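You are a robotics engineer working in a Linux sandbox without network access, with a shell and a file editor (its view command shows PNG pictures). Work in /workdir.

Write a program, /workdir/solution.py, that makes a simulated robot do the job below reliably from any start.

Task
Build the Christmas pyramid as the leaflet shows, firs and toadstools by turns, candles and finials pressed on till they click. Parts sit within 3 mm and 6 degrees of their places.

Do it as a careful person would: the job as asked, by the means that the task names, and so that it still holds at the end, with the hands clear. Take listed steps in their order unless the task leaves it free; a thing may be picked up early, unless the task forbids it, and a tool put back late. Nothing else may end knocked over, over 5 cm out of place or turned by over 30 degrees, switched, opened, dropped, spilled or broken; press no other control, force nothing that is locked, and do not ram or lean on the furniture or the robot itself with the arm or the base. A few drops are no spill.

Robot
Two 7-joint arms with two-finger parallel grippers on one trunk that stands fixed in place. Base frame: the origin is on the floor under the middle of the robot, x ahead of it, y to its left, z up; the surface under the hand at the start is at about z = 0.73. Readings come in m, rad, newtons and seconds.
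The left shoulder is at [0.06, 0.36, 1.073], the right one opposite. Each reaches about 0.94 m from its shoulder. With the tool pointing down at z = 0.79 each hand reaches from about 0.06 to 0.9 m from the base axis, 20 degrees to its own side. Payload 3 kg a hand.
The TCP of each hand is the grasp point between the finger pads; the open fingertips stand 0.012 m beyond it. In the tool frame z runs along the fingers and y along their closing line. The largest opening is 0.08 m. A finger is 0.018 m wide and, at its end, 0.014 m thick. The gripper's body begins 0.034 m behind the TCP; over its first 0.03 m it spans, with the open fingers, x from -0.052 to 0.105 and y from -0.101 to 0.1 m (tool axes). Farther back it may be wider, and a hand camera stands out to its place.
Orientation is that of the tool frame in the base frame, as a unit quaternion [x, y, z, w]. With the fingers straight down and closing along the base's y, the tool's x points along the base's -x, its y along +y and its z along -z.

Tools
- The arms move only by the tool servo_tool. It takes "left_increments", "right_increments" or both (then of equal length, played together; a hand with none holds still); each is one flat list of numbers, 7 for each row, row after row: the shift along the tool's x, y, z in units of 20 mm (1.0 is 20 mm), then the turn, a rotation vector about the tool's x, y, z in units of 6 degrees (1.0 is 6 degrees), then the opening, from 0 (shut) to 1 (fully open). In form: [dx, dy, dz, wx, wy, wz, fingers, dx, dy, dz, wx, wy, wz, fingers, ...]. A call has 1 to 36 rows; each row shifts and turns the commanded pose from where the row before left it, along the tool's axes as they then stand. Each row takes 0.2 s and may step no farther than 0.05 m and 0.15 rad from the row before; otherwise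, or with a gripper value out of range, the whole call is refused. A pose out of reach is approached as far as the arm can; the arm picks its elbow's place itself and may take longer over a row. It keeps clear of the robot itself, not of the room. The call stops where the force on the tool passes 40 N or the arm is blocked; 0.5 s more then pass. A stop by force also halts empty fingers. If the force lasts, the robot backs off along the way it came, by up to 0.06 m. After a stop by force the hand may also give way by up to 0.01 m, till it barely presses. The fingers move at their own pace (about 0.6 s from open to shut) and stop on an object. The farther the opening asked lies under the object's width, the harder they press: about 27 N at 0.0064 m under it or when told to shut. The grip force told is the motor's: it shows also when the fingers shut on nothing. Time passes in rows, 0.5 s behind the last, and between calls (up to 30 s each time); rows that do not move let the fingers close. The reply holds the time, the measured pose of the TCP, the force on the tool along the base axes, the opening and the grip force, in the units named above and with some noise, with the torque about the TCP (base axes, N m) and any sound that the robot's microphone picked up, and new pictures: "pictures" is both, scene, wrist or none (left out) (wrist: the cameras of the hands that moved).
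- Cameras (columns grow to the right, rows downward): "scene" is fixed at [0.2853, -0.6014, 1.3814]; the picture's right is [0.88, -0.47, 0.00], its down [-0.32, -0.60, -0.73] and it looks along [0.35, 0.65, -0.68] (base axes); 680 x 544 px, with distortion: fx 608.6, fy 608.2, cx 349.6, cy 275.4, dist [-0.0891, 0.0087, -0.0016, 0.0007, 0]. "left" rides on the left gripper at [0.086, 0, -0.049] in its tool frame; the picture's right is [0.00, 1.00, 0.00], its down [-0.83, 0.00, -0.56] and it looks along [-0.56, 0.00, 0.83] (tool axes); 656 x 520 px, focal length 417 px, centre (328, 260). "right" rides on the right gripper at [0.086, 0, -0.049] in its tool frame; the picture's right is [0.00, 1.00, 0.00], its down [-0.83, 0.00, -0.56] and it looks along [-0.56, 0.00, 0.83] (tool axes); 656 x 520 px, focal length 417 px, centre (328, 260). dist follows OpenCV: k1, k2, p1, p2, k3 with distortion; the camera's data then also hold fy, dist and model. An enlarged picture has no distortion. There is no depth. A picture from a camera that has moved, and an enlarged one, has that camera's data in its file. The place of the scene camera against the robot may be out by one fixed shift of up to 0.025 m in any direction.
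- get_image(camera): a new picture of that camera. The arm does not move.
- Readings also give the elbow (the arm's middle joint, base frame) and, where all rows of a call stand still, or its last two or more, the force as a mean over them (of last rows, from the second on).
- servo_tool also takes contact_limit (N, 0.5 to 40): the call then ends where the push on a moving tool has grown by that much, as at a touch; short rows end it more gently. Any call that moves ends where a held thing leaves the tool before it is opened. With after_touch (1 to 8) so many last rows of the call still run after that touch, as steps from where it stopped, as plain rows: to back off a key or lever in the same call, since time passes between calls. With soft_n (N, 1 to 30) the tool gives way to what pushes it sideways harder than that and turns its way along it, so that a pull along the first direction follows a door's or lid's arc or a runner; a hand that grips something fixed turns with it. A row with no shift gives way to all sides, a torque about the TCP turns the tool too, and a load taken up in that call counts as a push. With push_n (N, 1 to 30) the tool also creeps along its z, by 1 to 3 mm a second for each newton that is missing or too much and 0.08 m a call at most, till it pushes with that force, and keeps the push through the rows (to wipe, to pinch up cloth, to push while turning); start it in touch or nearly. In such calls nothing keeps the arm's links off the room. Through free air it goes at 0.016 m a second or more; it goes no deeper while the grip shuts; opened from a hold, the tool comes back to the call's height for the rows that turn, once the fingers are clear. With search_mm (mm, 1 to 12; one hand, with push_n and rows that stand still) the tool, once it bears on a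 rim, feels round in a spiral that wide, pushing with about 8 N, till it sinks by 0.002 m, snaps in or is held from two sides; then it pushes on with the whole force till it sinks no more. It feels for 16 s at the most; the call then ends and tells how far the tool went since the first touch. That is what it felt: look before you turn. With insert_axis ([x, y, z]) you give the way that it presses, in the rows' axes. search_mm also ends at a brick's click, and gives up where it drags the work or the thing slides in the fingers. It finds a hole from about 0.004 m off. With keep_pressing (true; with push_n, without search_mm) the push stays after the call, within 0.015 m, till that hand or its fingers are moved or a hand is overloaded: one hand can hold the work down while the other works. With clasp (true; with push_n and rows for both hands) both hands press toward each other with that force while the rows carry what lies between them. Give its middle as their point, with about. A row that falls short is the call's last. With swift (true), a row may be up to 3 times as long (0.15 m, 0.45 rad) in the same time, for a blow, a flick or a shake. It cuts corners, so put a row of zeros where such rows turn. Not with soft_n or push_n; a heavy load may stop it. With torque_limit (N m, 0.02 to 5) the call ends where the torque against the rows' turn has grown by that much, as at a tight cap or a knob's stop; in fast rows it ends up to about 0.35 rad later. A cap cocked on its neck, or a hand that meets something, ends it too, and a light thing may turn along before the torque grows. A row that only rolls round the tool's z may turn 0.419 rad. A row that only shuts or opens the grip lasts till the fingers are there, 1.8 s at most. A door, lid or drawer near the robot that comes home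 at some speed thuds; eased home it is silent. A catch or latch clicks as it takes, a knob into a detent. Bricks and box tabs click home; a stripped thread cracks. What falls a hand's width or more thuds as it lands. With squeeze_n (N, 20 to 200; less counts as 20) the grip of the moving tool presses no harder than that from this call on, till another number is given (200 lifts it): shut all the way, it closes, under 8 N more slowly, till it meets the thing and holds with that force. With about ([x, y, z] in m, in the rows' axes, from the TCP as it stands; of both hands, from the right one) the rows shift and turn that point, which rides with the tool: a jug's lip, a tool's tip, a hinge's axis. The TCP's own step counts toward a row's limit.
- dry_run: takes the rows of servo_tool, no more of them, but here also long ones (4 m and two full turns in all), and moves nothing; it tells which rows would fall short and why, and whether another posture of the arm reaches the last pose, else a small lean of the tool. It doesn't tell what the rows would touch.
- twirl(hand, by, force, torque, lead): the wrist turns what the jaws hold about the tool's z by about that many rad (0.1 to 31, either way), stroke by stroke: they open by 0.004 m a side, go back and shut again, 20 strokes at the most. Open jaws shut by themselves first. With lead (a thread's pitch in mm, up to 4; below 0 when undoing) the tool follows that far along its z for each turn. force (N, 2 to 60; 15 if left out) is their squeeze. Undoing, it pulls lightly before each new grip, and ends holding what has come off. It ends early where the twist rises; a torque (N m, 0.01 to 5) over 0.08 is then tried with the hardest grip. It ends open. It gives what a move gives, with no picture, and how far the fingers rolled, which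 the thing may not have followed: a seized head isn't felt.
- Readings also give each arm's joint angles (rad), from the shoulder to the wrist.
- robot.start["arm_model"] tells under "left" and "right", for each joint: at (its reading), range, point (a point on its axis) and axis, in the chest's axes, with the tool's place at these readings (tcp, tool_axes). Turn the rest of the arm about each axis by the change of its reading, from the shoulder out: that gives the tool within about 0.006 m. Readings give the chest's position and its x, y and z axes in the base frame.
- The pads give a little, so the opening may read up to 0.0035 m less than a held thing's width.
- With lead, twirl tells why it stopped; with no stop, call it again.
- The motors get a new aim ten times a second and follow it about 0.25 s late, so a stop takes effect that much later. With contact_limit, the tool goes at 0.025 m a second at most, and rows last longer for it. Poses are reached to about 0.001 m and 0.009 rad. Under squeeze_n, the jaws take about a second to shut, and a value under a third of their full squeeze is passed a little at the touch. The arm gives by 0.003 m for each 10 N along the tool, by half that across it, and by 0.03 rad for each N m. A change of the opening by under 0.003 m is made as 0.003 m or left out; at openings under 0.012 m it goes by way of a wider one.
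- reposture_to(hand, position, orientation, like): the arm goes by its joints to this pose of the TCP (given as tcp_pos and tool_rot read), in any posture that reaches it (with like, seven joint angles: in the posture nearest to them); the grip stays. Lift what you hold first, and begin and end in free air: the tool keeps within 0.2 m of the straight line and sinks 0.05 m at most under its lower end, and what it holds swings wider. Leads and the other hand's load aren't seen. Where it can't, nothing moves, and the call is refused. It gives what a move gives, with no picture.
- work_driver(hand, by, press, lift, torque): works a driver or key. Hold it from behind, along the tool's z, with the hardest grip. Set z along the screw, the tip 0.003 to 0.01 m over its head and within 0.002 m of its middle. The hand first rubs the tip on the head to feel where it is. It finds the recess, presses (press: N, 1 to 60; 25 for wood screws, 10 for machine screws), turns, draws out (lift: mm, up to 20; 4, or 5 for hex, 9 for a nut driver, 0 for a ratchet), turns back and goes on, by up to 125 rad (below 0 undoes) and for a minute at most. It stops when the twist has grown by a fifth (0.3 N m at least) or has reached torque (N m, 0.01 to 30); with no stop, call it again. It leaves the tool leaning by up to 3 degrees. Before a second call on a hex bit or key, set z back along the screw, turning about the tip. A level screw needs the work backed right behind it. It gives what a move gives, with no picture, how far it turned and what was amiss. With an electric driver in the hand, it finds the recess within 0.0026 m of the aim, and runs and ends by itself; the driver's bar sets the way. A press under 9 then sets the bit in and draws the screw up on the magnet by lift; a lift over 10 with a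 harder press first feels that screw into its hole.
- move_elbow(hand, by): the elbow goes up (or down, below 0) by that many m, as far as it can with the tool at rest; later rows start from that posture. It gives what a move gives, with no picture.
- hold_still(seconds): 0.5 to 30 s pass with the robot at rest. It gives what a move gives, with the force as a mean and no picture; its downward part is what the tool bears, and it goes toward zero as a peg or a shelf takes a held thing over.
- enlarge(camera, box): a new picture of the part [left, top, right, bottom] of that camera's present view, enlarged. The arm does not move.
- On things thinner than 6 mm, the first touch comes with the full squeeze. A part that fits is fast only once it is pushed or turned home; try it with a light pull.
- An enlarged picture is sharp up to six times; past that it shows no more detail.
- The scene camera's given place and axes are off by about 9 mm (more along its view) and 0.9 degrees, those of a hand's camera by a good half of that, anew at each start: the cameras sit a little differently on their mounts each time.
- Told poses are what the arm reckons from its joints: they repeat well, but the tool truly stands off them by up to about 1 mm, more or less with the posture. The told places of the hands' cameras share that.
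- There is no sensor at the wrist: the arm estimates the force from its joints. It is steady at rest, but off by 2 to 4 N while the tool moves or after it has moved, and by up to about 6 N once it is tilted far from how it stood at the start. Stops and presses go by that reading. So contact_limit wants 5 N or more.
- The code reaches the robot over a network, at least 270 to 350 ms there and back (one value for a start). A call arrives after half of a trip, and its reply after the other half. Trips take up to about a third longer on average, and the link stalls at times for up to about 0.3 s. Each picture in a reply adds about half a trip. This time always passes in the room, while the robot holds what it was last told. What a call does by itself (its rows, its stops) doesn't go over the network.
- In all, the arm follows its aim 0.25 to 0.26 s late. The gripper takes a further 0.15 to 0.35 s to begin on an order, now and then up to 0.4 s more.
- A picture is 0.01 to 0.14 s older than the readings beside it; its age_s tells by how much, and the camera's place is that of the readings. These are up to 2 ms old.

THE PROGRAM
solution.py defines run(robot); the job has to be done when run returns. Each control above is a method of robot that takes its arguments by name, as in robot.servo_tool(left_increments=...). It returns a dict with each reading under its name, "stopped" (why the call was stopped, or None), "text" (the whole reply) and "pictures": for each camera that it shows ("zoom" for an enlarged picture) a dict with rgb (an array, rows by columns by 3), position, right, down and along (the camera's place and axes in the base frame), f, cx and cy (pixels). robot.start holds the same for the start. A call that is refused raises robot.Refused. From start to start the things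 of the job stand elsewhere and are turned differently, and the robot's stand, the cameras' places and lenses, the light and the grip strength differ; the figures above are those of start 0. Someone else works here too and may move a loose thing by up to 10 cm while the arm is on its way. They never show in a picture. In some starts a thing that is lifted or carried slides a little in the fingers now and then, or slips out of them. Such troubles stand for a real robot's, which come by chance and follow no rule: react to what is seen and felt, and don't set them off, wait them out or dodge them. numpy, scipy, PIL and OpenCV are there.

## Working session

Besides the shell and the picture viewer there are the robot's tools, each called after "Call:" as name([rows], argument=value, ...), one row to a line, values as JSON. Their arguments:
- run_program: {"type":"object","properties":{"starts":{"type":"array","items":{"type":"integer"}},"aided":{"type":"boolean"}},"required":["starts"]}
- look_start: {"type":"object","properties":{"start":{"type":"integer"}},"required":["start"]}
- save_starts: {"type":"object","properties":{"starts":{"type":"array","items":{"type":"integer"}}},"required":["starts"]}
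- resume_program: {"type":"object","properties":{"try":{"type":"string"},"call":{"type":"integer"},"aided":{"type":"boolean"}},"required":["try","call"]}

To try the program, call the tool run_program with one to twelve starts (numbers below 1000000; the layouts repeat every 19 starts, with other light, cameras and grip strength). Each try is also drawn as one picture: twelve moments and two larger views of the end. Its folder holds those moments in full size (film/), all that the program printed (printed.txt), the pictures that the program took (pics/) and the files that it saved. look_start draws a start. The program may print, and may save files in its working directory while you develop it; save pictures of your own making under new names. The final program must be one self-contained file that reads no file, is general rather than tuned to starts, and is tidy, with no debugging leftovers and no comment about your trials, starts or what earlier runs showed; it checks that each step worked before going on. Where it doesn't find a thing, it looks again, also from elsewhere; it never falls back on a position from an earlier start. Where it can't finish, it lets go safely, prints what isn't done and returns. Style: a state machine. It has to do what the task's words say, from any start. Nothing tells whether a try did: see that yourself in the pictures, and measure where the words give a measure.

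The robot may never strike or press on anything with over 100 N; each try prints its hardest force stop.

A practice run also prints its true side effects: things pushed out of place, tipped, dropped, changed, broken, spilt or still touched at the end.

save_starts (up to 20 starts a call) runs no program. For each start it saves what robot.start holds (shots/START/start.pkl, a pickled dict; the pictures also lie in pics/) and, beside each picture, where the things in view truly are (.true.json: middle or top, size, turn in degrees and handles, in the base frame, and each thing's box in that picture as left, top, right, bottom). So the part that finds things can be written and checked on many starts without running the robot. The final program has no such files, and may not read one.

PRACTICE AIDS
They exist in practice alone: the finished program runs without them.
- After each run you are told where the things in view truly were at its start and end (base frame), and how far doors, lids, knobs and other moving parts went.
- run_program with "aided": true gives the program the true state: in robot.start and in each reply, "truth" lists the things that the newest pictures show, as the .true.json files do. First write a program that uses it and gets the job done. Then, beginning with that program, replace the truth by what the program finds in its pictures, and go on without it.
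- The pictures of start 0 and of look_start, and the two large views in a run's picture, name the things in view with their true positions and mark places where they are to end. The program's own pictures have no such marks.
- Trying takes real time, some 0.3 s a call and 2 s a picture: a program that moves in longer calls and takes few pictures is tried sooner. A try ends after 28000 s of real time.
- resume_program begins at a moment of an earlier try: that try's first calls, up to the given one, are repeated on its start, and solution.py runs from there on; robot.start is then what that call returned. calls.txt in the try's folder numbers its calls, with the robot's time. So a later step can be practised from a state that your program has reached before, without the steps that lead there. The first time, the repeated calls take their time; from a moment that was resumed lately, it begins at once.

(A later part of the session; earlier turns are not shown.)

Call:
run_program(starts=[333,340,322,323,324,325], aided=true)

```text
start 333: the program ran to its end; ended at 820 s after 344 calls; force stops 0; side effects: none; picture: runs/034_start333/film.png
truly, at the start (base frame, m): pyramid foot middle [0.767, 0.141, 0.752], turned -91.0 degrees; pyramid turntable middle [0.868, 0.396, 0.829], turned 50.0 degrees; little fir middle [0.671, 0.486, 0.768], turned -126.0 degrees; toadstool middle [0.71, 0.377, 0.761], turned 125.0 degrees; little fir middle [0.72, 0.435, 0.768], turned -90.0 degrees; toadstool middle [0.832, 0.273, 0.743], turned 177.0 degrees; cross beam middle [0.653, 0.363, 0.754], turned -96.0 degrees; turned pillar middle [0.71, -0.007, 0.814], turned -90.0 degrees; turned pillar middle [0.645, -0.006, 0.814], turned -90.0 degrees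; vane wheel middle [0.802, -0.117, 0.774], turned -90.0 degrees; red finial middle [0.63, -0.057, 0.749], turned -149.0 degrees; red finial middle [0.622, -0.201, 0.749], turned -75.0 degrees; pyramid candle middle [0.691, -0.061, 0.775], turned -90.0 degrees; pyramid candle middle [0.69, -0.105, 0.775], turned -90.0 degrees; pyramid candle middle [0.69, -0.149, 0.775], turned -90.0 degrees; pyramid candle middle [0.69, -0.193, 0.775], turned -90.0 degrees
truly, at the end (base frame, m): pyramid foot middle [0.688, 0.14, 0.752], turned -11.0 degrees; pyramid turntable middle [0.688, 0.14, 0.843], turned 51.0 degrees; little fir middle [0.684, 0.175, 0.81], turned -124.0 degrees; toadstool middle [0.653, 0.136, 0.803], turned -23.0 degrees; little fir middle [0.692, 0.105, 0.81], turned 119.0 degrees; toadstool middle [0.722, 0.143, 0.804], turned 115.0 degrees; cross beam middle [0.688, 0.14, 0.884], turned -11.0 degrees; turned pillar middle [0.759, 0.126, 0.829], turned -16.0 degrees; turned pillar middle [0.618, 0.153, 0.829], turned -76.0 degrees; vane wheel middle [0.688, 0.139, 0.94], turned -61.0 degrees; red finial middle [0.759, 0.126, 0.902], turned 79.0 degrees; red finial middle [0.618, 0.153, 0.902], turned 154.0 degrees; pyramid candle middle [0.645, 0.203, 0.791], turned -88.0 degrees; pyramid candle middle [0.751, 0.183, 0.791], turned -90.0 degrees; pyramid candle middle [0.625, 0.097, 0.791], turned -165.0 degrees; pyramid candle middle [0.731, 0.076, 0.791], turned -16.0 degrees
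approach: the toadstool lies 1 mm and 9 degrees off
approach: the toadstool lies 1 mm and 9 degrees off
aim: as the toadstool sits in the fingers, the hand cannot bring it home
The pyramid is built.
sim 820 real 1274 cpu 163 calls 344 views 104

start 340: the program ran to its end; ended at 892 s after 382 calls; force stops 0; side effects: py candle1 on the floor; picture: runs/034_start340/film.png
truly, at the start (base frame, m): pyramid foot middle [0.752, -0.004, 0.752], turned -86.0 degrees; pyramid turntable middle [0.775, 0.251, 0.829], turned -25.0 degrees; little fir middle [0.738, 0.424, 0.739], turned 14.0 degrees; toadstool middle [0.655, 0.237, 0.761], turned -90.0 degrees; little fir middle [0.638, 0.299, 0.768], turned 59.0 degrees; toadstool middle [0.732, 0.126, 0.743], turned 3.0 degrees; cross beam middle [0.59, 0.263, 0.754], turned -90.0 degrees; turned pillar middle [0.694, -0.165, 0.814], turned -87.0 degrees; turned pillar middle [0.629, -0.169, 0.814], turned -87.0 degrees; vane wheel middle [0.793, -0.269, 0.774], turned -87.0 degrees; red finial middle [0.63, -0.291, 0.749], turned 108.0 degrees; red finial middle [0.596, -0.427, 0.739], turned -126.0 degrees; pyramid candle middle [0.678, -0.221, 0.775], turned -87.0 degrees; pyramid candle middle [0.681, -0.265, 0.775], turned -87.0 degrees; pyramid candle middle [0.683, -0.309, 0.775], turned -87.0 degrees; pyramid candle middle [0.686, -0.353, 0.775], turned -87.0 degrees
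truly, at the end (base frame, m): pyramid foot middle [0.638, -0.022, 0.752], turned 171.0 degrees; pyramid turntable middle [0.638, -0.022, 0.843], turned 91.0 degrees; little fir middle [0.663, 0.003, 0.81], turned 178.0 degrees; toadstool middle [0.663, -0.046, 0.803], turned -18.0 degrees; little fir middle [0.614, -0.047, 0.81], turned -110.0 degrees; toadstool middle [0.614, 0.002, 0.804], turned 29.0 degrees; turned pillar middle [0.71, -0.033, 0.828], turned -72.0 degrees; turned pillar middle [0.567, -0.01, 0.828], turned -87.0 degrees; vane wheel middle [0.793, -0.269, 0.774], turned -87.0 degrees; red finial middle [0.628, -0.291, 0.749], turned -163.0 degrees; red finial middle [0.596, -0.427, 0.739], turned -126.0 degrees; pyramid candle middle [0.594, 0.04, 0.791], turned -58.0 degrees; pyramid candle middle [0.231, 0.241, 0.007], turned -58.0 degrees; pyramid candle middle [0.683, -0.084, 0.791], turned -27.0 degrees; pyramid candle middle [0.576, -0.066, 0.791], turned -72.0 degrees
convey: the fir has left the fingers
aim: as the candle sits in the fingers, the hand cannot bring it home
choose: no way is free to move the candle
choose: no way is free to move the candle
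choose: no way is free to move the candle
choose: no way is free to move the candle
choose: no way is free to move the candle
choose: no way is free to move the candle
choose: no way is free to move the candle
choose: no way is free to move the candle
choose: no way is free to move the candle
choose: no way is free to move the candle
choose: no way is free to move the candle
choose: no way is free to move the candle
choose: no way is free to move the candle
review: the right arm finds no free route
choose: no way is free to move the candle
review: the right arm finds no free route
choose: no way is free to move the candle
review: the right arm finds no free route
Not done: 1 candle, 1 beam, 2 finial, 1 vane wheel
sim 892 real 1468 cpu 249 calls 382 views 131

start 322: the program ran to its end; ended at 867 s after 384 calls; force stops 1, the hardest at 40 N; side effects: none; picture: runs/034_start322/film.png
truly, at the start (base frame, m): pyramid foot middle [0.713, 0.109, 0.752], turned 172.0 degrees; pyramid turntable middle [0.755, 0.355, 0.829], turned -145.0 degrees; little fir middle [0.694, 0.52, 0.739], turned -175.0 degrees; toadstool middle [0.62, 0.335, 0.761], turned -90.0 degrees; little fir middle [0.62, 0.385, 0.768], turned -90.0 degrees; toadstool middle [0.62, 0.285, 0.761], turned -90.0 degrees; cross beam middle [0.543, 0.302, 0.753], turned 71.0 degrees; turned pillar middle [0.61, -0.065, 0.814], turned -90.0 degrees; turned pillar middle [0.545, -0.065, 0.814], turned -90.0 degrees; vane wheel middle [0.703, -0.175, 0.774], turned -90.0 degrees; red finial middle [0.53, -0.12, 0.749], turned 178.0 degrees; red finial middle [0.563, -0.306, 0.739], turned 155.0 degrees; pyramid candle middle [0.591, -0.12, 0.775], turned -90.0 degrees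; pyramid candle middle [0.591, -0.164, 0.775], turned -90.0 degrees; pyramid candle middle [0.591, -0.208, 0.775], turned -90.0 degrees; pyramid candle middle [0.591, -0.252, 0.775], turned -90.0 degrees
truly, at the end (base frame, m): pyramid foot middle [0.589, 0.09, 0.752], turned 170.0 degrees; pyramid turntable middle [0.59, 0.09, 0.843], turned 94.0 degrees; little fir middle [0.564, 0.113, 0.81], turned 3.0 degrees; toadstool middle [0.613, 0.116, 0.803], turned -92.0 degrees; little fir middle [0.616, 0.067, 0.81], turned 178.0 degrees; toadstool middle [0.567, 0.064, 0.804], turned 30.0 degrees; cross beam middle [0.59, 0.09, 0.884], turned -10.0 degrees; turned pillar middle [0.519, 0.103, 0.828], turned -90.0 degrees; turned pillar middle [0.661, 0.077, 0.828], turned -90.0 degrees; vane wheel middle [0.803, -0.325, 0.77], turned 176.0 degrees; red finial middle [0.519, 0.103, 0.902], turned 129.0 degrees; red finial middle [0.661, 0.077, 0.902], turned -73.0 degrees; pyramid candle middle [0.546, 0.153, 0.791], turned -87.0 degrees; pyramid candle middle [0.652, 0.133, 0.791], turned -132.0 degrees; pyramid candle middle [0.633, 0.027, 0.791], turned -15.0 degrees; pyramid candle middle [0.527, 0.046, 0.791], turned -60.0 degrees
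approach: the beam lies 6 mm and 6 degrees off
aim: the vane wheel does not show in the fingers as expected
choose: no way is free to move the vane wheel
aim: the vane wheel does not show in the fingers as expected
choose: no way is free to move the vane wheel
aim: the vane wheel does not show in the fingers as expected
choose: no way is free to move the vane wheel
aim: the vane wheel does not show in the fingers as expected
choose: no way is free to move the vane wheel
aim: the vane wheel does not show in the fingers as expected
choose: no way is free to move the vane wheel
aim: the vane wheel does not show in the fingers as expected
choose: no way is free to move the vane wheel
aim: the vane wheel does not show in the fingers as expected
choose: no way is free to move the vane wheel
aim: the vane wheel does not show in the fingers as expected
choose: no way is free to move the vane wheel
aim: the vane wheel does not show in the fingers as expected
choose: no way is free to move the vane wheel
aim: the vane wheel does not show in the fingers as expected
choose: no way is free to move the vane wheel
Not done: 1 fir, 1 vane wheel
sim 867 real 1656 cpu 222 calls 384 views 133

start 323: the program ran to its end; ended at 678 s after 281 calls; force stops 0; side effects: none; picture: runs/034_start323/film.png
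truly, at the start (base frame, m): pyramid foot middle [0.605, 0.054, 0.752], turned 105.0 degrees; pyramid turntable middle [0.72, 0.29, 0.829], turned -90.0 degrees; little fir middle [0.626, 0.451, 0.758], turned 28.0 degrees; toadstool middle [0.62, 0.285, 0.761], turned -90.0 degrees; little fir middle [0.62, 0.335, 0.768], turned -90.0 degrees; toadstool middle [0.62, 0.235, 0.761], turned -90.0 degrees; cross beam middle [0.535, 0.275, 0.754], turned -80.0 degrees; turned pillar middle [0.61, -0.115, 0.814], turned -90.0 degrees; turned pillar middle [0.545, -0.115, 0.814], turned -90.0 degrees; vane wheel middle [0.703, -0.225, 0.774], turned -90.0 degrees; red finial middle [0.53, -0.206, 0.749], turned 11.0 degrees; red finial middle [0.557, -0.348, 0.739], turned 114.0 degrees; pyramid candle middle [0.591, -0.17, 0.775], turned -90.0 degrees; pyramid candle middle [0.591, -0.214, 0.775], turned -90.0 degrees; pyramid candle middle [0.591, -0.258, 0.775], turned -90.0 degrees; pyramid candle middle [0.591, -0.302, 0.775], turned -90.0 degrees
truly, at the end (base frame, m): pyramid foot middle [0.59, 0.031, 0.752], turned 170.0 degrees; pyramid turntable middle [0.59, 0.031, 0.843], turned -107.0 degrees; little fir middle [0.559, 0.014, 0.81], turned 118.0 degrees; toadstool middle [0.574, 0.061, 0.804], turned 0.0 degrees; little fir middle [0.621, 0.047, 0.81], turned -120.0 degrees; toadstool middle [0.606, 0.0, 0.803], turned 165.0 degrees; cross beam middle [0.589, 0.03, 0.884], turned -10.0 degrees; turned pillar middle [0.661, 0.018, 0.828], turned -106.0 degrees; turned pillar middle [0.519, 0.043, 0.828], turned -90.0 degrees; vane wheel middle [0.591, 0.031, 0.94], turned -63.0 degrees; red finial middle [0.661, 0.018, 0.902], turned 71.0 degrees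; red finial middle [0.519, 0.043, 0.902], turned -8.0 degrees; pyramid candle middle [0.652, 0.075, 0.791], turned -90.0 degrees; pyramid candle middle [0.546, 0.093, 0.791], turned -45.0 degrees; pyramid candle middle [0.527, -0.013, 0.791], turned -122.0 degrees; pyramid candle middle [0.634, -0.032, 0.791], turned -15.0 degrees
The pyramid is built.
sim 678 real 1102 cpu 155 calls 281 views 93

start 324: the program ran to its end; ended at 797 s after 329 calls; force stops 0; side effects: none; picture: runs/034_start324/film.png
truly, at the start (base frame, m): pyramid foot middle [0.807, 0.058, 0.752], turned 95.0 degrees; pyramid turntable middle [0.866, 0.306, 0.829], turned 149.0 degrees; little fir middle [0.723, 0.491, 0.74], turned 146.0 degrees; toadstool middle [0.72, 0.285, 0.761], turned -90.0 degrees; little fir middle [0.72, 0.335, 0.768], turned -90.0 degrees; toadstool middle [0.864, 0.197, 0.761], turned -137.0 degrees; cross beam middle [0.633, 0.25, 0.753], turned 99.0 degrees; turned pillar middle [0.71, -0.115, 0.814], turned -90.0 degrees; turned pillar middle [0.645, -0.115, 0.814], turned -90.0 degrees; vane wheel middle [0.803, -0.225, 0.774], turned -90.0 degrees; red finial middle [0.624, -0.23, 0.749], turned -175.0 degrees; red finial middle [0.655, -0.347, 0.739], turned 172.0 degrees; pyramid candle middle [0.691, -0.17, 0.775], turned -90.0 degrees; pyramid candle middle [0.691, -0.214, 0.775], turned -90.0 degrees; pyramid candle middle [0.691, -0.258, 0.775], turned -90.0 degrees; pyramid candle middle [0.691, -0.302, 0.775], turned -90.0 degrees
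truly, at the end (base frame, m): pyramid foot middle [0.69, 0.031, 0.752], turned -10.0 degrees; pyramid turntable middle [0.69, 0.032, 0.843], turned -23.0 degrees; little fir middle [0.676, 0.064, 0.81], turned 144.0 degrees; toadstool middle [0.658, 0.019, 0.804], turned 45.0 degrees; little fir middle [0.703, 0.0, 0.81], turned 137.0 degrees; toadstool middle [0.722, 0.045, 0.803], turned 121.0 degrees; cross beam middle [0.689, 0.032, 0.884], turned 170.0 degrees; turned pillar middle [0.761, 0.019, 0.829], turned -90.0 degrees; turned pillar middle [0.619, 0.044, 0.829], turned -90.0 degrees; vane wheel middle [0.69, 0.032, 0.94], turned -60.0 degrees; red finial middle [0.761, 0.019, 0.902], turned -93.0 degrees; red finial middle [0.619, 0.044, 0.902], turned -8.0 degrees; pyramid candle middle [0.646, 0.094, 0.791], turned -118.0 degrees; pyramid candle middle [0.753, 0.075, 0.791], turned -136.0 degrees; pyramid candle middle [0.733, -0.031, 0.791], turned -17.0 degrees; pyramid candle middle [0.627, -0.012, 0.791], turned -60.0 degrees
approach: the turntable is not where it was
approach: the beam lies 7 mm and 7 degrees off
The pyramid is built.
sim 797 real 1258 cpu 174 calls 329 views 105

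start 325: the program ran to its end; ended at 735 s after 307 calls; force stops 0; side effects: none; picture: runs/034_start325/film.png
truly, at the start (base frame, m): pyramid foot middle [0.778, 0.012, 0.752], turned -16.0 degrees; pyramid turntable middle [0.793, 0.246, 0.829], turned -1.0 degrees; little fir middle [0.705, 0.442, 0.739], turned -2.0 degrees; toadstool middle [0.67, 0.235, 0.761], turned -90.0 degrees; little fir middle [0.67, 0.285, 0.768], turned -90.0 degrees; toadstool middle [0.629, 0.124, 0.743], turned -2.0 degrees; cross beam middle [0.605, 0.26, 0.754], turned -90.0 degrees; turned pillar middle [0.682, -0.172, 0.814], turned -89.0 degrees; turned pillar middle [0.617, -0.173, 0.814], turned -89.0 degrees; vane wheel middle [0.777, -0.281, 0.774], turned -89.0 degrees; red finial middle [0.615, -0.25, 0.751], turned -89.0 degrees; red finial middle [0.61, -0.371, 0.749], turned -45.0 degrees; pyramid candle middle [0.664, -0.228, 0.775], turned -89.0 degrees; pyramid candle middle [0.664, -0.272, 0.775], turned -89.0 degrees; pyramid candle middle [0.665, -0.316, 0.775], turned -89.0 degrees; pyramid candle middle [0.666, -0.36, 0.775], turned -89.0 degrees
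truly, at the end (base frame, m): pyramid foot middle [0.64, -0.029, 0.752], turned -11.0 degrees; pyramid turntable middle [0.639, -0.029, 0.843], turned -179.0 degrees; little fir middle [0.615, -0.005, 0.81], turned -146.0 degrees; toadstool middle [0.616, -0.054, 0.803], turned -75.0 degrees; little fir middle [0.665, -0.054, 0.81], turned 165.0 degrees; toadstool middle [0.664, -0.005, 0.804], turned -46.0 degrees; cross beam middle [0.64, -0.029, 0.884], turned 169.0 degrees; turned pillar middle [0.711, -0.042, 0.829], turned -74.0 degrees; turned pillar middle [0.569, -0.016, 0.829], turned -90.0 degrees; vane wheel middle [0.639, -0.029, 0.94], turned -75.0 degrees; red finial middle [0.569, -0.016, 0.902], turned 21.0 degrees; red finial middle [0.711, -0.042, 0.902], turned -58.0 degrees; pyramid candle middle [0.597, 0.034, 0.791], turned -60.0 degrees; pyramid candle middle [0.703, 0.014, 0.791], turned -165.0 degrees; pyramid candle middle [0.577, -0.072, 0.791], turned -74.0 degrees; pyramid candle middle [0.683, -0.092, 0.791], turned -31.0 degrees
The pyramid is built.
sim 735 real 1216 cpu 159 calls 307 views 92
```

```bash
cd /workdir && grep -n "cannot bring it home" -B22 -A60 runs/034_start340/log.txt | cut -c1-180 | grep -v "confirm .*v\[[0-9]*, " | head -90; tail -22 runs/034_start340/log.txt | cut -c1-180
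```

```text
592-   #232 swing r [591.9  41.  945.3] qerr 0.00 open 22.0 
593-   #233 swing r [ 613.7  -34.  1002.8] qerr 0.02 open 22.0 
594-   #234 swing r [ 680.4 -265.5  849. ] qerr 0.04 open 22.0 
595-   #235 servo r rows 1 lim None -> z 118.7 F [-1.8, 0.8, -0.8] open 26.1  
596-    confirm candle v[76] score 0.95 moved [-0.6 -0.1  1.7] potted
597-   candle err [-0.5 -0.4  1.7] tilt 1/0 z0 10
598-LOWER t=567 call 235 view 76
599-   #236 servo r rows 12 lim 8 -> z 67.5 F [0.4, -0.8, 0.5] open 26.1  
600-GRIP t=571 call 236 view 76
601-   #237 servo r rows 1 lim None -> z 67.5 F [0.7, -0.8, 0.4] open 13.0  
602-LIFT t=572 call 237 view 76
603-   #238 servo r rows 8 lim None -> z 119.7 F [-2.1, 0.1, 0.0] open 13.0  
604-CONVEY t=575 call 238 view 76
605-   #239 swing r [ 691.  -109.2  949.9] qerr 0.02 open 13.0 
606-   #240 swing r [ 664.2  -49.4 1080.5] qerr 0.01 open 13.0 
607-   #241 swing r [700.   23.5 904.4] qerr 0.05 open 13.0 
608-   #242 swing r [699.5  23.3 864.1] qerr 0.05 open 13.0 
609-AIM t=583 call 242 view 76
610-   #243 servo r rows 1 lim None -> z 133.7 F [-1.7, 0.1, -1.5] open 13.0  
611-    refit v77 q 0.95 [-1.4  0.   1.5] [ 0.3  1.2 -0.1] err [-0.6 -2.   0.9] tilt 1/0 z0 76
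612-    sight v77 True q 0.90 [ 0.  -1.6  2.3] err [-0.3 -1.3  0.6] tilt 0/0 z0 0 tt lean [ 0.3 -1.2] yaw -179
613-    lag [ 0.2 -0.1  0. ] off [-0.5  0.3 50.5]
614:  TROUBLE as the candle sits in the fingers, the hand cannot bring it home
615-RECOVER t=584 call 243 view 77
616-   #244 servo r rows 2 lim None -> z 133.7 F [-2.0, 0.1, -1.3] open 13.0  
617-   #245 servo r rows 1 lim None -> z 133.7 F [-1.9, 0.0, -1.4] open 13.0  
618-    refit v78 q 0.95 [-0.6  0.   0.2] [ 0.   0.7 -0. ] err [-0.8 -2.4  0.8] tilt 2/0 z0 76
619-CHOOSE t=587 call 245 view 78
620-  TROUBLE no way is free to move the candle
621-RECOVER t=587 call 245 view 78
622-    refit v78 q 0.95 [-0.2  0.   0.1] [ 0.   0.3 -0. ] err [-0.8 -2.6  0.8] tilt 2/0 z0 76
623-CHOOSE t=587 call 245 view 78
624-REVIEW t=587 call 245 view 78
625-   #246 swing r [ 567.1    8.3 1021.4] qerr 0.05 open 13.0 
626-   #247 swing r [ 595.9   -6.  1013.6] qerr 0.03 open 13.0 
627-   #248 swing r [ 623.7  -19.6 1011.4] qerr 0.01 open 13.0 
628-   #249 swing r [ 652.1  -33.7 1014.7] qerr 0.05 open 13.0 
629-   #251 swing r [ 645.2    7.1 1027. ] qerr 0.01 open 13.0 
630-   #252 swing r [643.   20.4 978.7] qerr 0.01 open 13.0 
631-   #254 swing r [656.2  56.  978.7] qerr 0.01 open 13.0 
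642-    forgot [] missing []
643-   cpu 9.7
644-CHOOSE t=604 call 255 view 81
645-  TROUBLE no way is free to move the candle
646-RECOVER t=604 call 255 view 81
647-   #256 servo r rows 1 lim None -> z 248.7 F [-0.7, 0.4, -1.6] open 13.0  
648-    refit v82 q 0.95 [-0.4 -0.   0.4] [-0.   0.1  0. ] err [ 1.5 -1.9 -1.1] tilt 27/25 z0 192
649-CHOOSE t=616 call 256 view 82
650-REVIEW t=616 call 256 view 82
651-   #257 swing r [ 655.1   33.8 1028. ] qerr 0.00 open 13.0 
652-   #258 swing r [ 653.8    1.  1020.5] qerr 0.02 open 13.0 
653-   #259 swing r [ 652.4  -35.2 1015. ] qerr 0.00 open 13.0 
654-   #261 swing r [ 645.3    6.2 1026.9] qerr 0.00 open 13.0 
655-   #262 swing r [642.5  21.  978.6] qerr 0.01 open 13.0 
656-   #264 swing r [655.9  56.3 978.4] qerr 0.01 open 13.0 
667-    forgot [] missing []
668-   cpu 9.6
669-CHOOSE t=628 call 265 view 85
670-  TROUBLE no way is free to move the candle
671-RECOVER t=628 call 265 view 85
672-   #266 servo r rows 1 lim None -> z 248.6 F [-0.3, -0.4, 0.0] open 13.0  
673-    refit v86 q 0.95 [-0.1 -0.   0. ] [ 0. -0. -0.] err [ 1.6 -1.9 -1.1] tilt 27/25 z0 192
674-CHOOSE t=640 call 266 view 86
    refit v131 q 0.96 [-0.2  0.   0. ] [ 0.   0.2 -0. ] err [ 2.4  0.5 -1.5] tilt 27/24 z0 252
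CHOOSE t=843 call 367 view 131
REVIEW t=843 call 367 view 131
   REFUSED reposture_to it found no way there; nothing moved
   REFUSED reposture_to it found no way there; nothing moved
   REFUSED reposture_to it found no way there; nothing moved
   #371 swing r [ 206.   226.5 1048.1] qerr 0.01 open 13.0 
   REFUSED reposture_to it found no way there; nothing moved
   REFUSED reposture_to it found no way there; nothing moved
   REFUSED reposture_to it found no way there; nothing moved
  TROUBLE the right arm finds no free route
GIVE_UP t=848 call 374 view 131
   #375 servo r rows 36 lim 6 -> z 175.8 F [1.3, 0.8, -0.3] open 13.0  
   #376 servo r rows 36 lim 6 -> z 53.8 F [2.0, -0.6, -0.7] open 13.0  
   #377 servo r rows 8 lim 6 -> z 53.7 F [1.9, -0.4, -0.7] open 13.0  
   #378 servo r rows 1 lim None -> z 53.8 F [1.9, -0.4, -0.7] open 21.2  ['heard: thud']
   #379 servo r rows 27 lim None -> z 321.3 F [-0.7, -1.0, -2.5] open 21.2  
   cpu 12.4
FINISH t=885 call 379 view 131
   #380 swing r [ 283.5  -11.9 1115.5] qerr 0.03 open 21.2 
   #381 swing r [ 360.  -250.2 1099.9] qerr 0.02 open 21.2 
   #382 swing l [ 360.   250.2 1099.8] qerr 0.02 open 34.8 
```

```bash
cd /workdir && grep -n "plan vane" -m1 -A50 runs/034_start322/log.txt | cut -c1-180 | grep -v "confirm .*v\[[0-9]*, " | head -60; grep -n "40 N" runs/034_start322/log.txt | head -2 | cut -c1-150; grep -n "forgot\|plan" runs/034_start322/log.txt | tail -22 | cut -c1-150
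```

```text
724:  plan vane wheel right cost 0.2 twist 0 slot tilts 0/0 low at [ 0.  0. 39.] open 32
725-APPROACH t=634 call 267 view 85
726-   #268 swing r [ 673.6    9.4 1009.3] qerr 0.01 open 26.7 
727-   #269 swing r [ 703.3 -173.7  838.8] qerr 0.02 open 26.7 
728-   #270 servo r rows 1 lim None -> z 108.6 F [0.2, -1.1, 1.2] open 31.8  
729-    confirm vane wheel v[86] score 0.77 moved [-0.3 -0.1  0.5] 
730-   vane wheel err [0.1 1.4 1. ] tilt 0/0 z0 20
731-LOWER t=640 call 270 view 86
732-   #271 servo r rows 11 lim 8 -> z 58.6 F [0.0, -1.0, 1.9] open 31.8  
733-GRIP t=644 call 271 view 86
734-   #272 servo r rows 1 lim None -> z 59.0 F [-0.8, -0.7, 2.8] open 19.2 stopped in row 1 (right hand): the force on the tool passed its limit at 40 ['stops so far: 1, the harde
735-LIFT t=645 call 272 view 86
736-   #273 servo r rows 7 lim None -> z 109.3 F [0.2, -1.0, 0.2] open 19.0  ['stops so far: 1, the hardest at 40 N']
737-CONVEY t=647 call 273 view 86
738-   #274 swing r [ 645.8  -41.3 1012.8] qerr 0.01 open 19.0 
739-   #275 swing r [ 589.2   91.1 1006.4] qerr 0.02 open 18.8 
740-AIM t=650 call 275 view 86
741-   #276 servo r rows 1 lim None -> z 276.6 F [-0.3, -2.2, -0.2] open 18.8  ['stops so far: 1, the hardest at 40 N']
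742-    refit v87 q 0.25 [-1.1  0.3  0.6] [0.2 0.7 0.2] err [-0.3  2.2  2.9] tilt 1/0 z0 234
743-    refit v87 q 0.22 [-0.  -0.2  0.3] [-0.1  0.1  0.4] err [-0.1  2.2  2.6] tilt 1/0 z0 234
744-  TROUBLE the vane wheel does not show in the fingers as expected
745-RECOVER t=651 call 276 view 87
746-   #277 servo r rows 2 lim None -> z 276.6 F [0.0, -2.2, -0.2] open 18.8  ['stops so far: 1, the hardest at 40 N']
747-   #278 servo r rows 1 lim None -> z 276.6 F [-0.2, -2.2, -0.2] open 18.8  ['stops so far: 1, the hardest at 40 N']
748-    refit v88 q 0.33 [0.1 0.1 5.7] [ -1.9 -10.5  -1.4] err [-0.7  3.8 -2. ] tilt 11/0 z0 234
749-    refit v88 q 0.30 [-0.  -0.1  0.1] [-0.1 -0.2  0. ] err [-0.6  3.9 -2.1] tilt 11/0 z0 234
750-CHOOSE t=654 call 278 view 88
751-  TROUBLE no way is free to move the vane wheel
752-RECOVER t=654 call 278 view 88
753-    refit v88 q 0.33 [0.1 0.1 5.7] [ -1.9 -10.5  -1.4] err [-0.7  3.8 -2. ] tilt 11/0 z0 234
754-    refit v88 q 0.30 [-0.  -0.1  0.1] [-0.1 -0.2  0. ] err [-0.6  3.9 -2.1] tilt 11/0 z0 234
755-CHOOSE t=654 call 278 view 88
756-REVIEW t=654 call 278 view 88
757-   #279 swing r [ 544.2   35.9 1014.6] qerr 0.01 open 18.8 
758-   #281 swing r [ 518.4   90.8 1014.5] qerr 0.01 open 18.8 
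759-   #283 swing r [ 535.5  136.1 1014.6] qerr 0.01 open 18.8 
761-    forgot ['fir'] missing ['fir']
762-   cpu 4.4
763-CHOOSE t=664 call 284 view 91
764-  plan vane wheel right cost 0.1 twist 0 slot tilts 10/0 low at [ 0.   0.1 38.7] open 19
765-CONVEY t=664 call 284 view 91
766-   #285 swing r [ 589.9   90.4 1005.8] qerr 0.01 open 18.8 
767-AIM t=669 call 285 view 91
768-   #286 servo r rows 1 lim None -> z 275.5 F [-1.1, -0.9, 0.2] open 18.8  ['stops so far: 1, the hardest at 40 N']
769-    refit v92 q 0.35 [-1.7  1.3  3.7] [ 1.2  7.3 -0.2] err [1.  1.1 0.1] tilt 7/0 z0 233
770-    refit v92 q 0.36 [ 0.6  0.2 -0.4] [-0.1  0.  -0.2] err [0.5 1.5 0.5] tilt 7/0 z0 233
771-  TROUBLE the vane wheel does not show in the fingers as expected
772-RECOVER t=670 call 286 view 92
773-   #287 servo r rows 2 lim None -> z 275.6 F [-0.9, -1.0, 0.2] open 18.8  ['stops so far: 1, the hardest at 40 N']
774-   #288 servo r rows 1 lim None -> z 275.6 F [-1.0, -1.1, 0.2] open 18.8  ['stops so far: 1, the hardest at 40 N']
734:   #272 servo r rows 1 lim None -> z 59.0 F [-0.8, -0.7, 2.8] open 19.2 stopped in row 1 (right hand): the force on the tool passed its limit at 4
736:   #273 servo r rows 7 lim None -> z 109.3 F [0.2, -1.0, 0.2] open 19.0  ['stops so far: 1, the hardest at 40 N']
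580:  plan beam left cost 0.2 twist 0 slot tilts 10/15 low at [-45.8   0.   14.9] open 38
624:  plan finial left cost 2.3 twist 0 slot tilts 58/30 low at [-7.   0.  18.1] open 31
675:  plan finial right cost 3.6 twist 0 slot tilts 11/90 low at [-8.5  0.  13.5] open 31
724:  plan vane wheel right cost 0.2 twist 0 slot tilts 0/0 low at [ 0.  0. 39.] open 32
761:    forgot ['fir'] missing ['fir']
764:  plan vane wheel right cost 0.1 twist 0 slot tilts 10/0 low at [ 0.   0.1 38.7] open 19
788:    forgot [] missing ['fir']
791:  plan vane wheel right cost 0.1 twist 0 slot tilts 10/0 low at [ 0.   0.1 38.7] open 19
817:    forgot [] missing ['fir']
820:  plan vane wheel right cost 0.1 twist 0 slot tilts 10/0 low at [ 0.   0.1 38.7] open 19
844:    forgot [] missing ['fir']
847:  plan vane wheel right cost 0.1 twist 0 slot tilts 10/0 low at [ 0.   0.1 38.7] open 19
872:    forgot [] missing ['fir']
875:  plan vane wheel right cost 0.1 twist 0 slot tilts 10/0 low at [ 0.   0.1 38.7] open 19
901:    forgot [] missing ['fir']
904:  plan vane wheel right cost 0.1 twist 0 slot tilts 10/0 low at [ 0.   0.1 38.7] open 19
928:    forgot [] missing ['fir']
931:  plan vane wheel right cost 0.1 twist 0 slot tilts 10/0 low at [ 0.   0.1 38.7] open 19
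955:    forgot [] missing ['fir']
958:  plan vane wheel right cost 0.1 twist 0 slot tilts 10/0 low at [ 0.   0.1 38.7] open 19
982:    forgot [] missing ['fir']
985:  plan vane wheel right cost 0.1 twist 0 slot tilts 10/0 low at [ 0.   0.1 38.7] open 19
```

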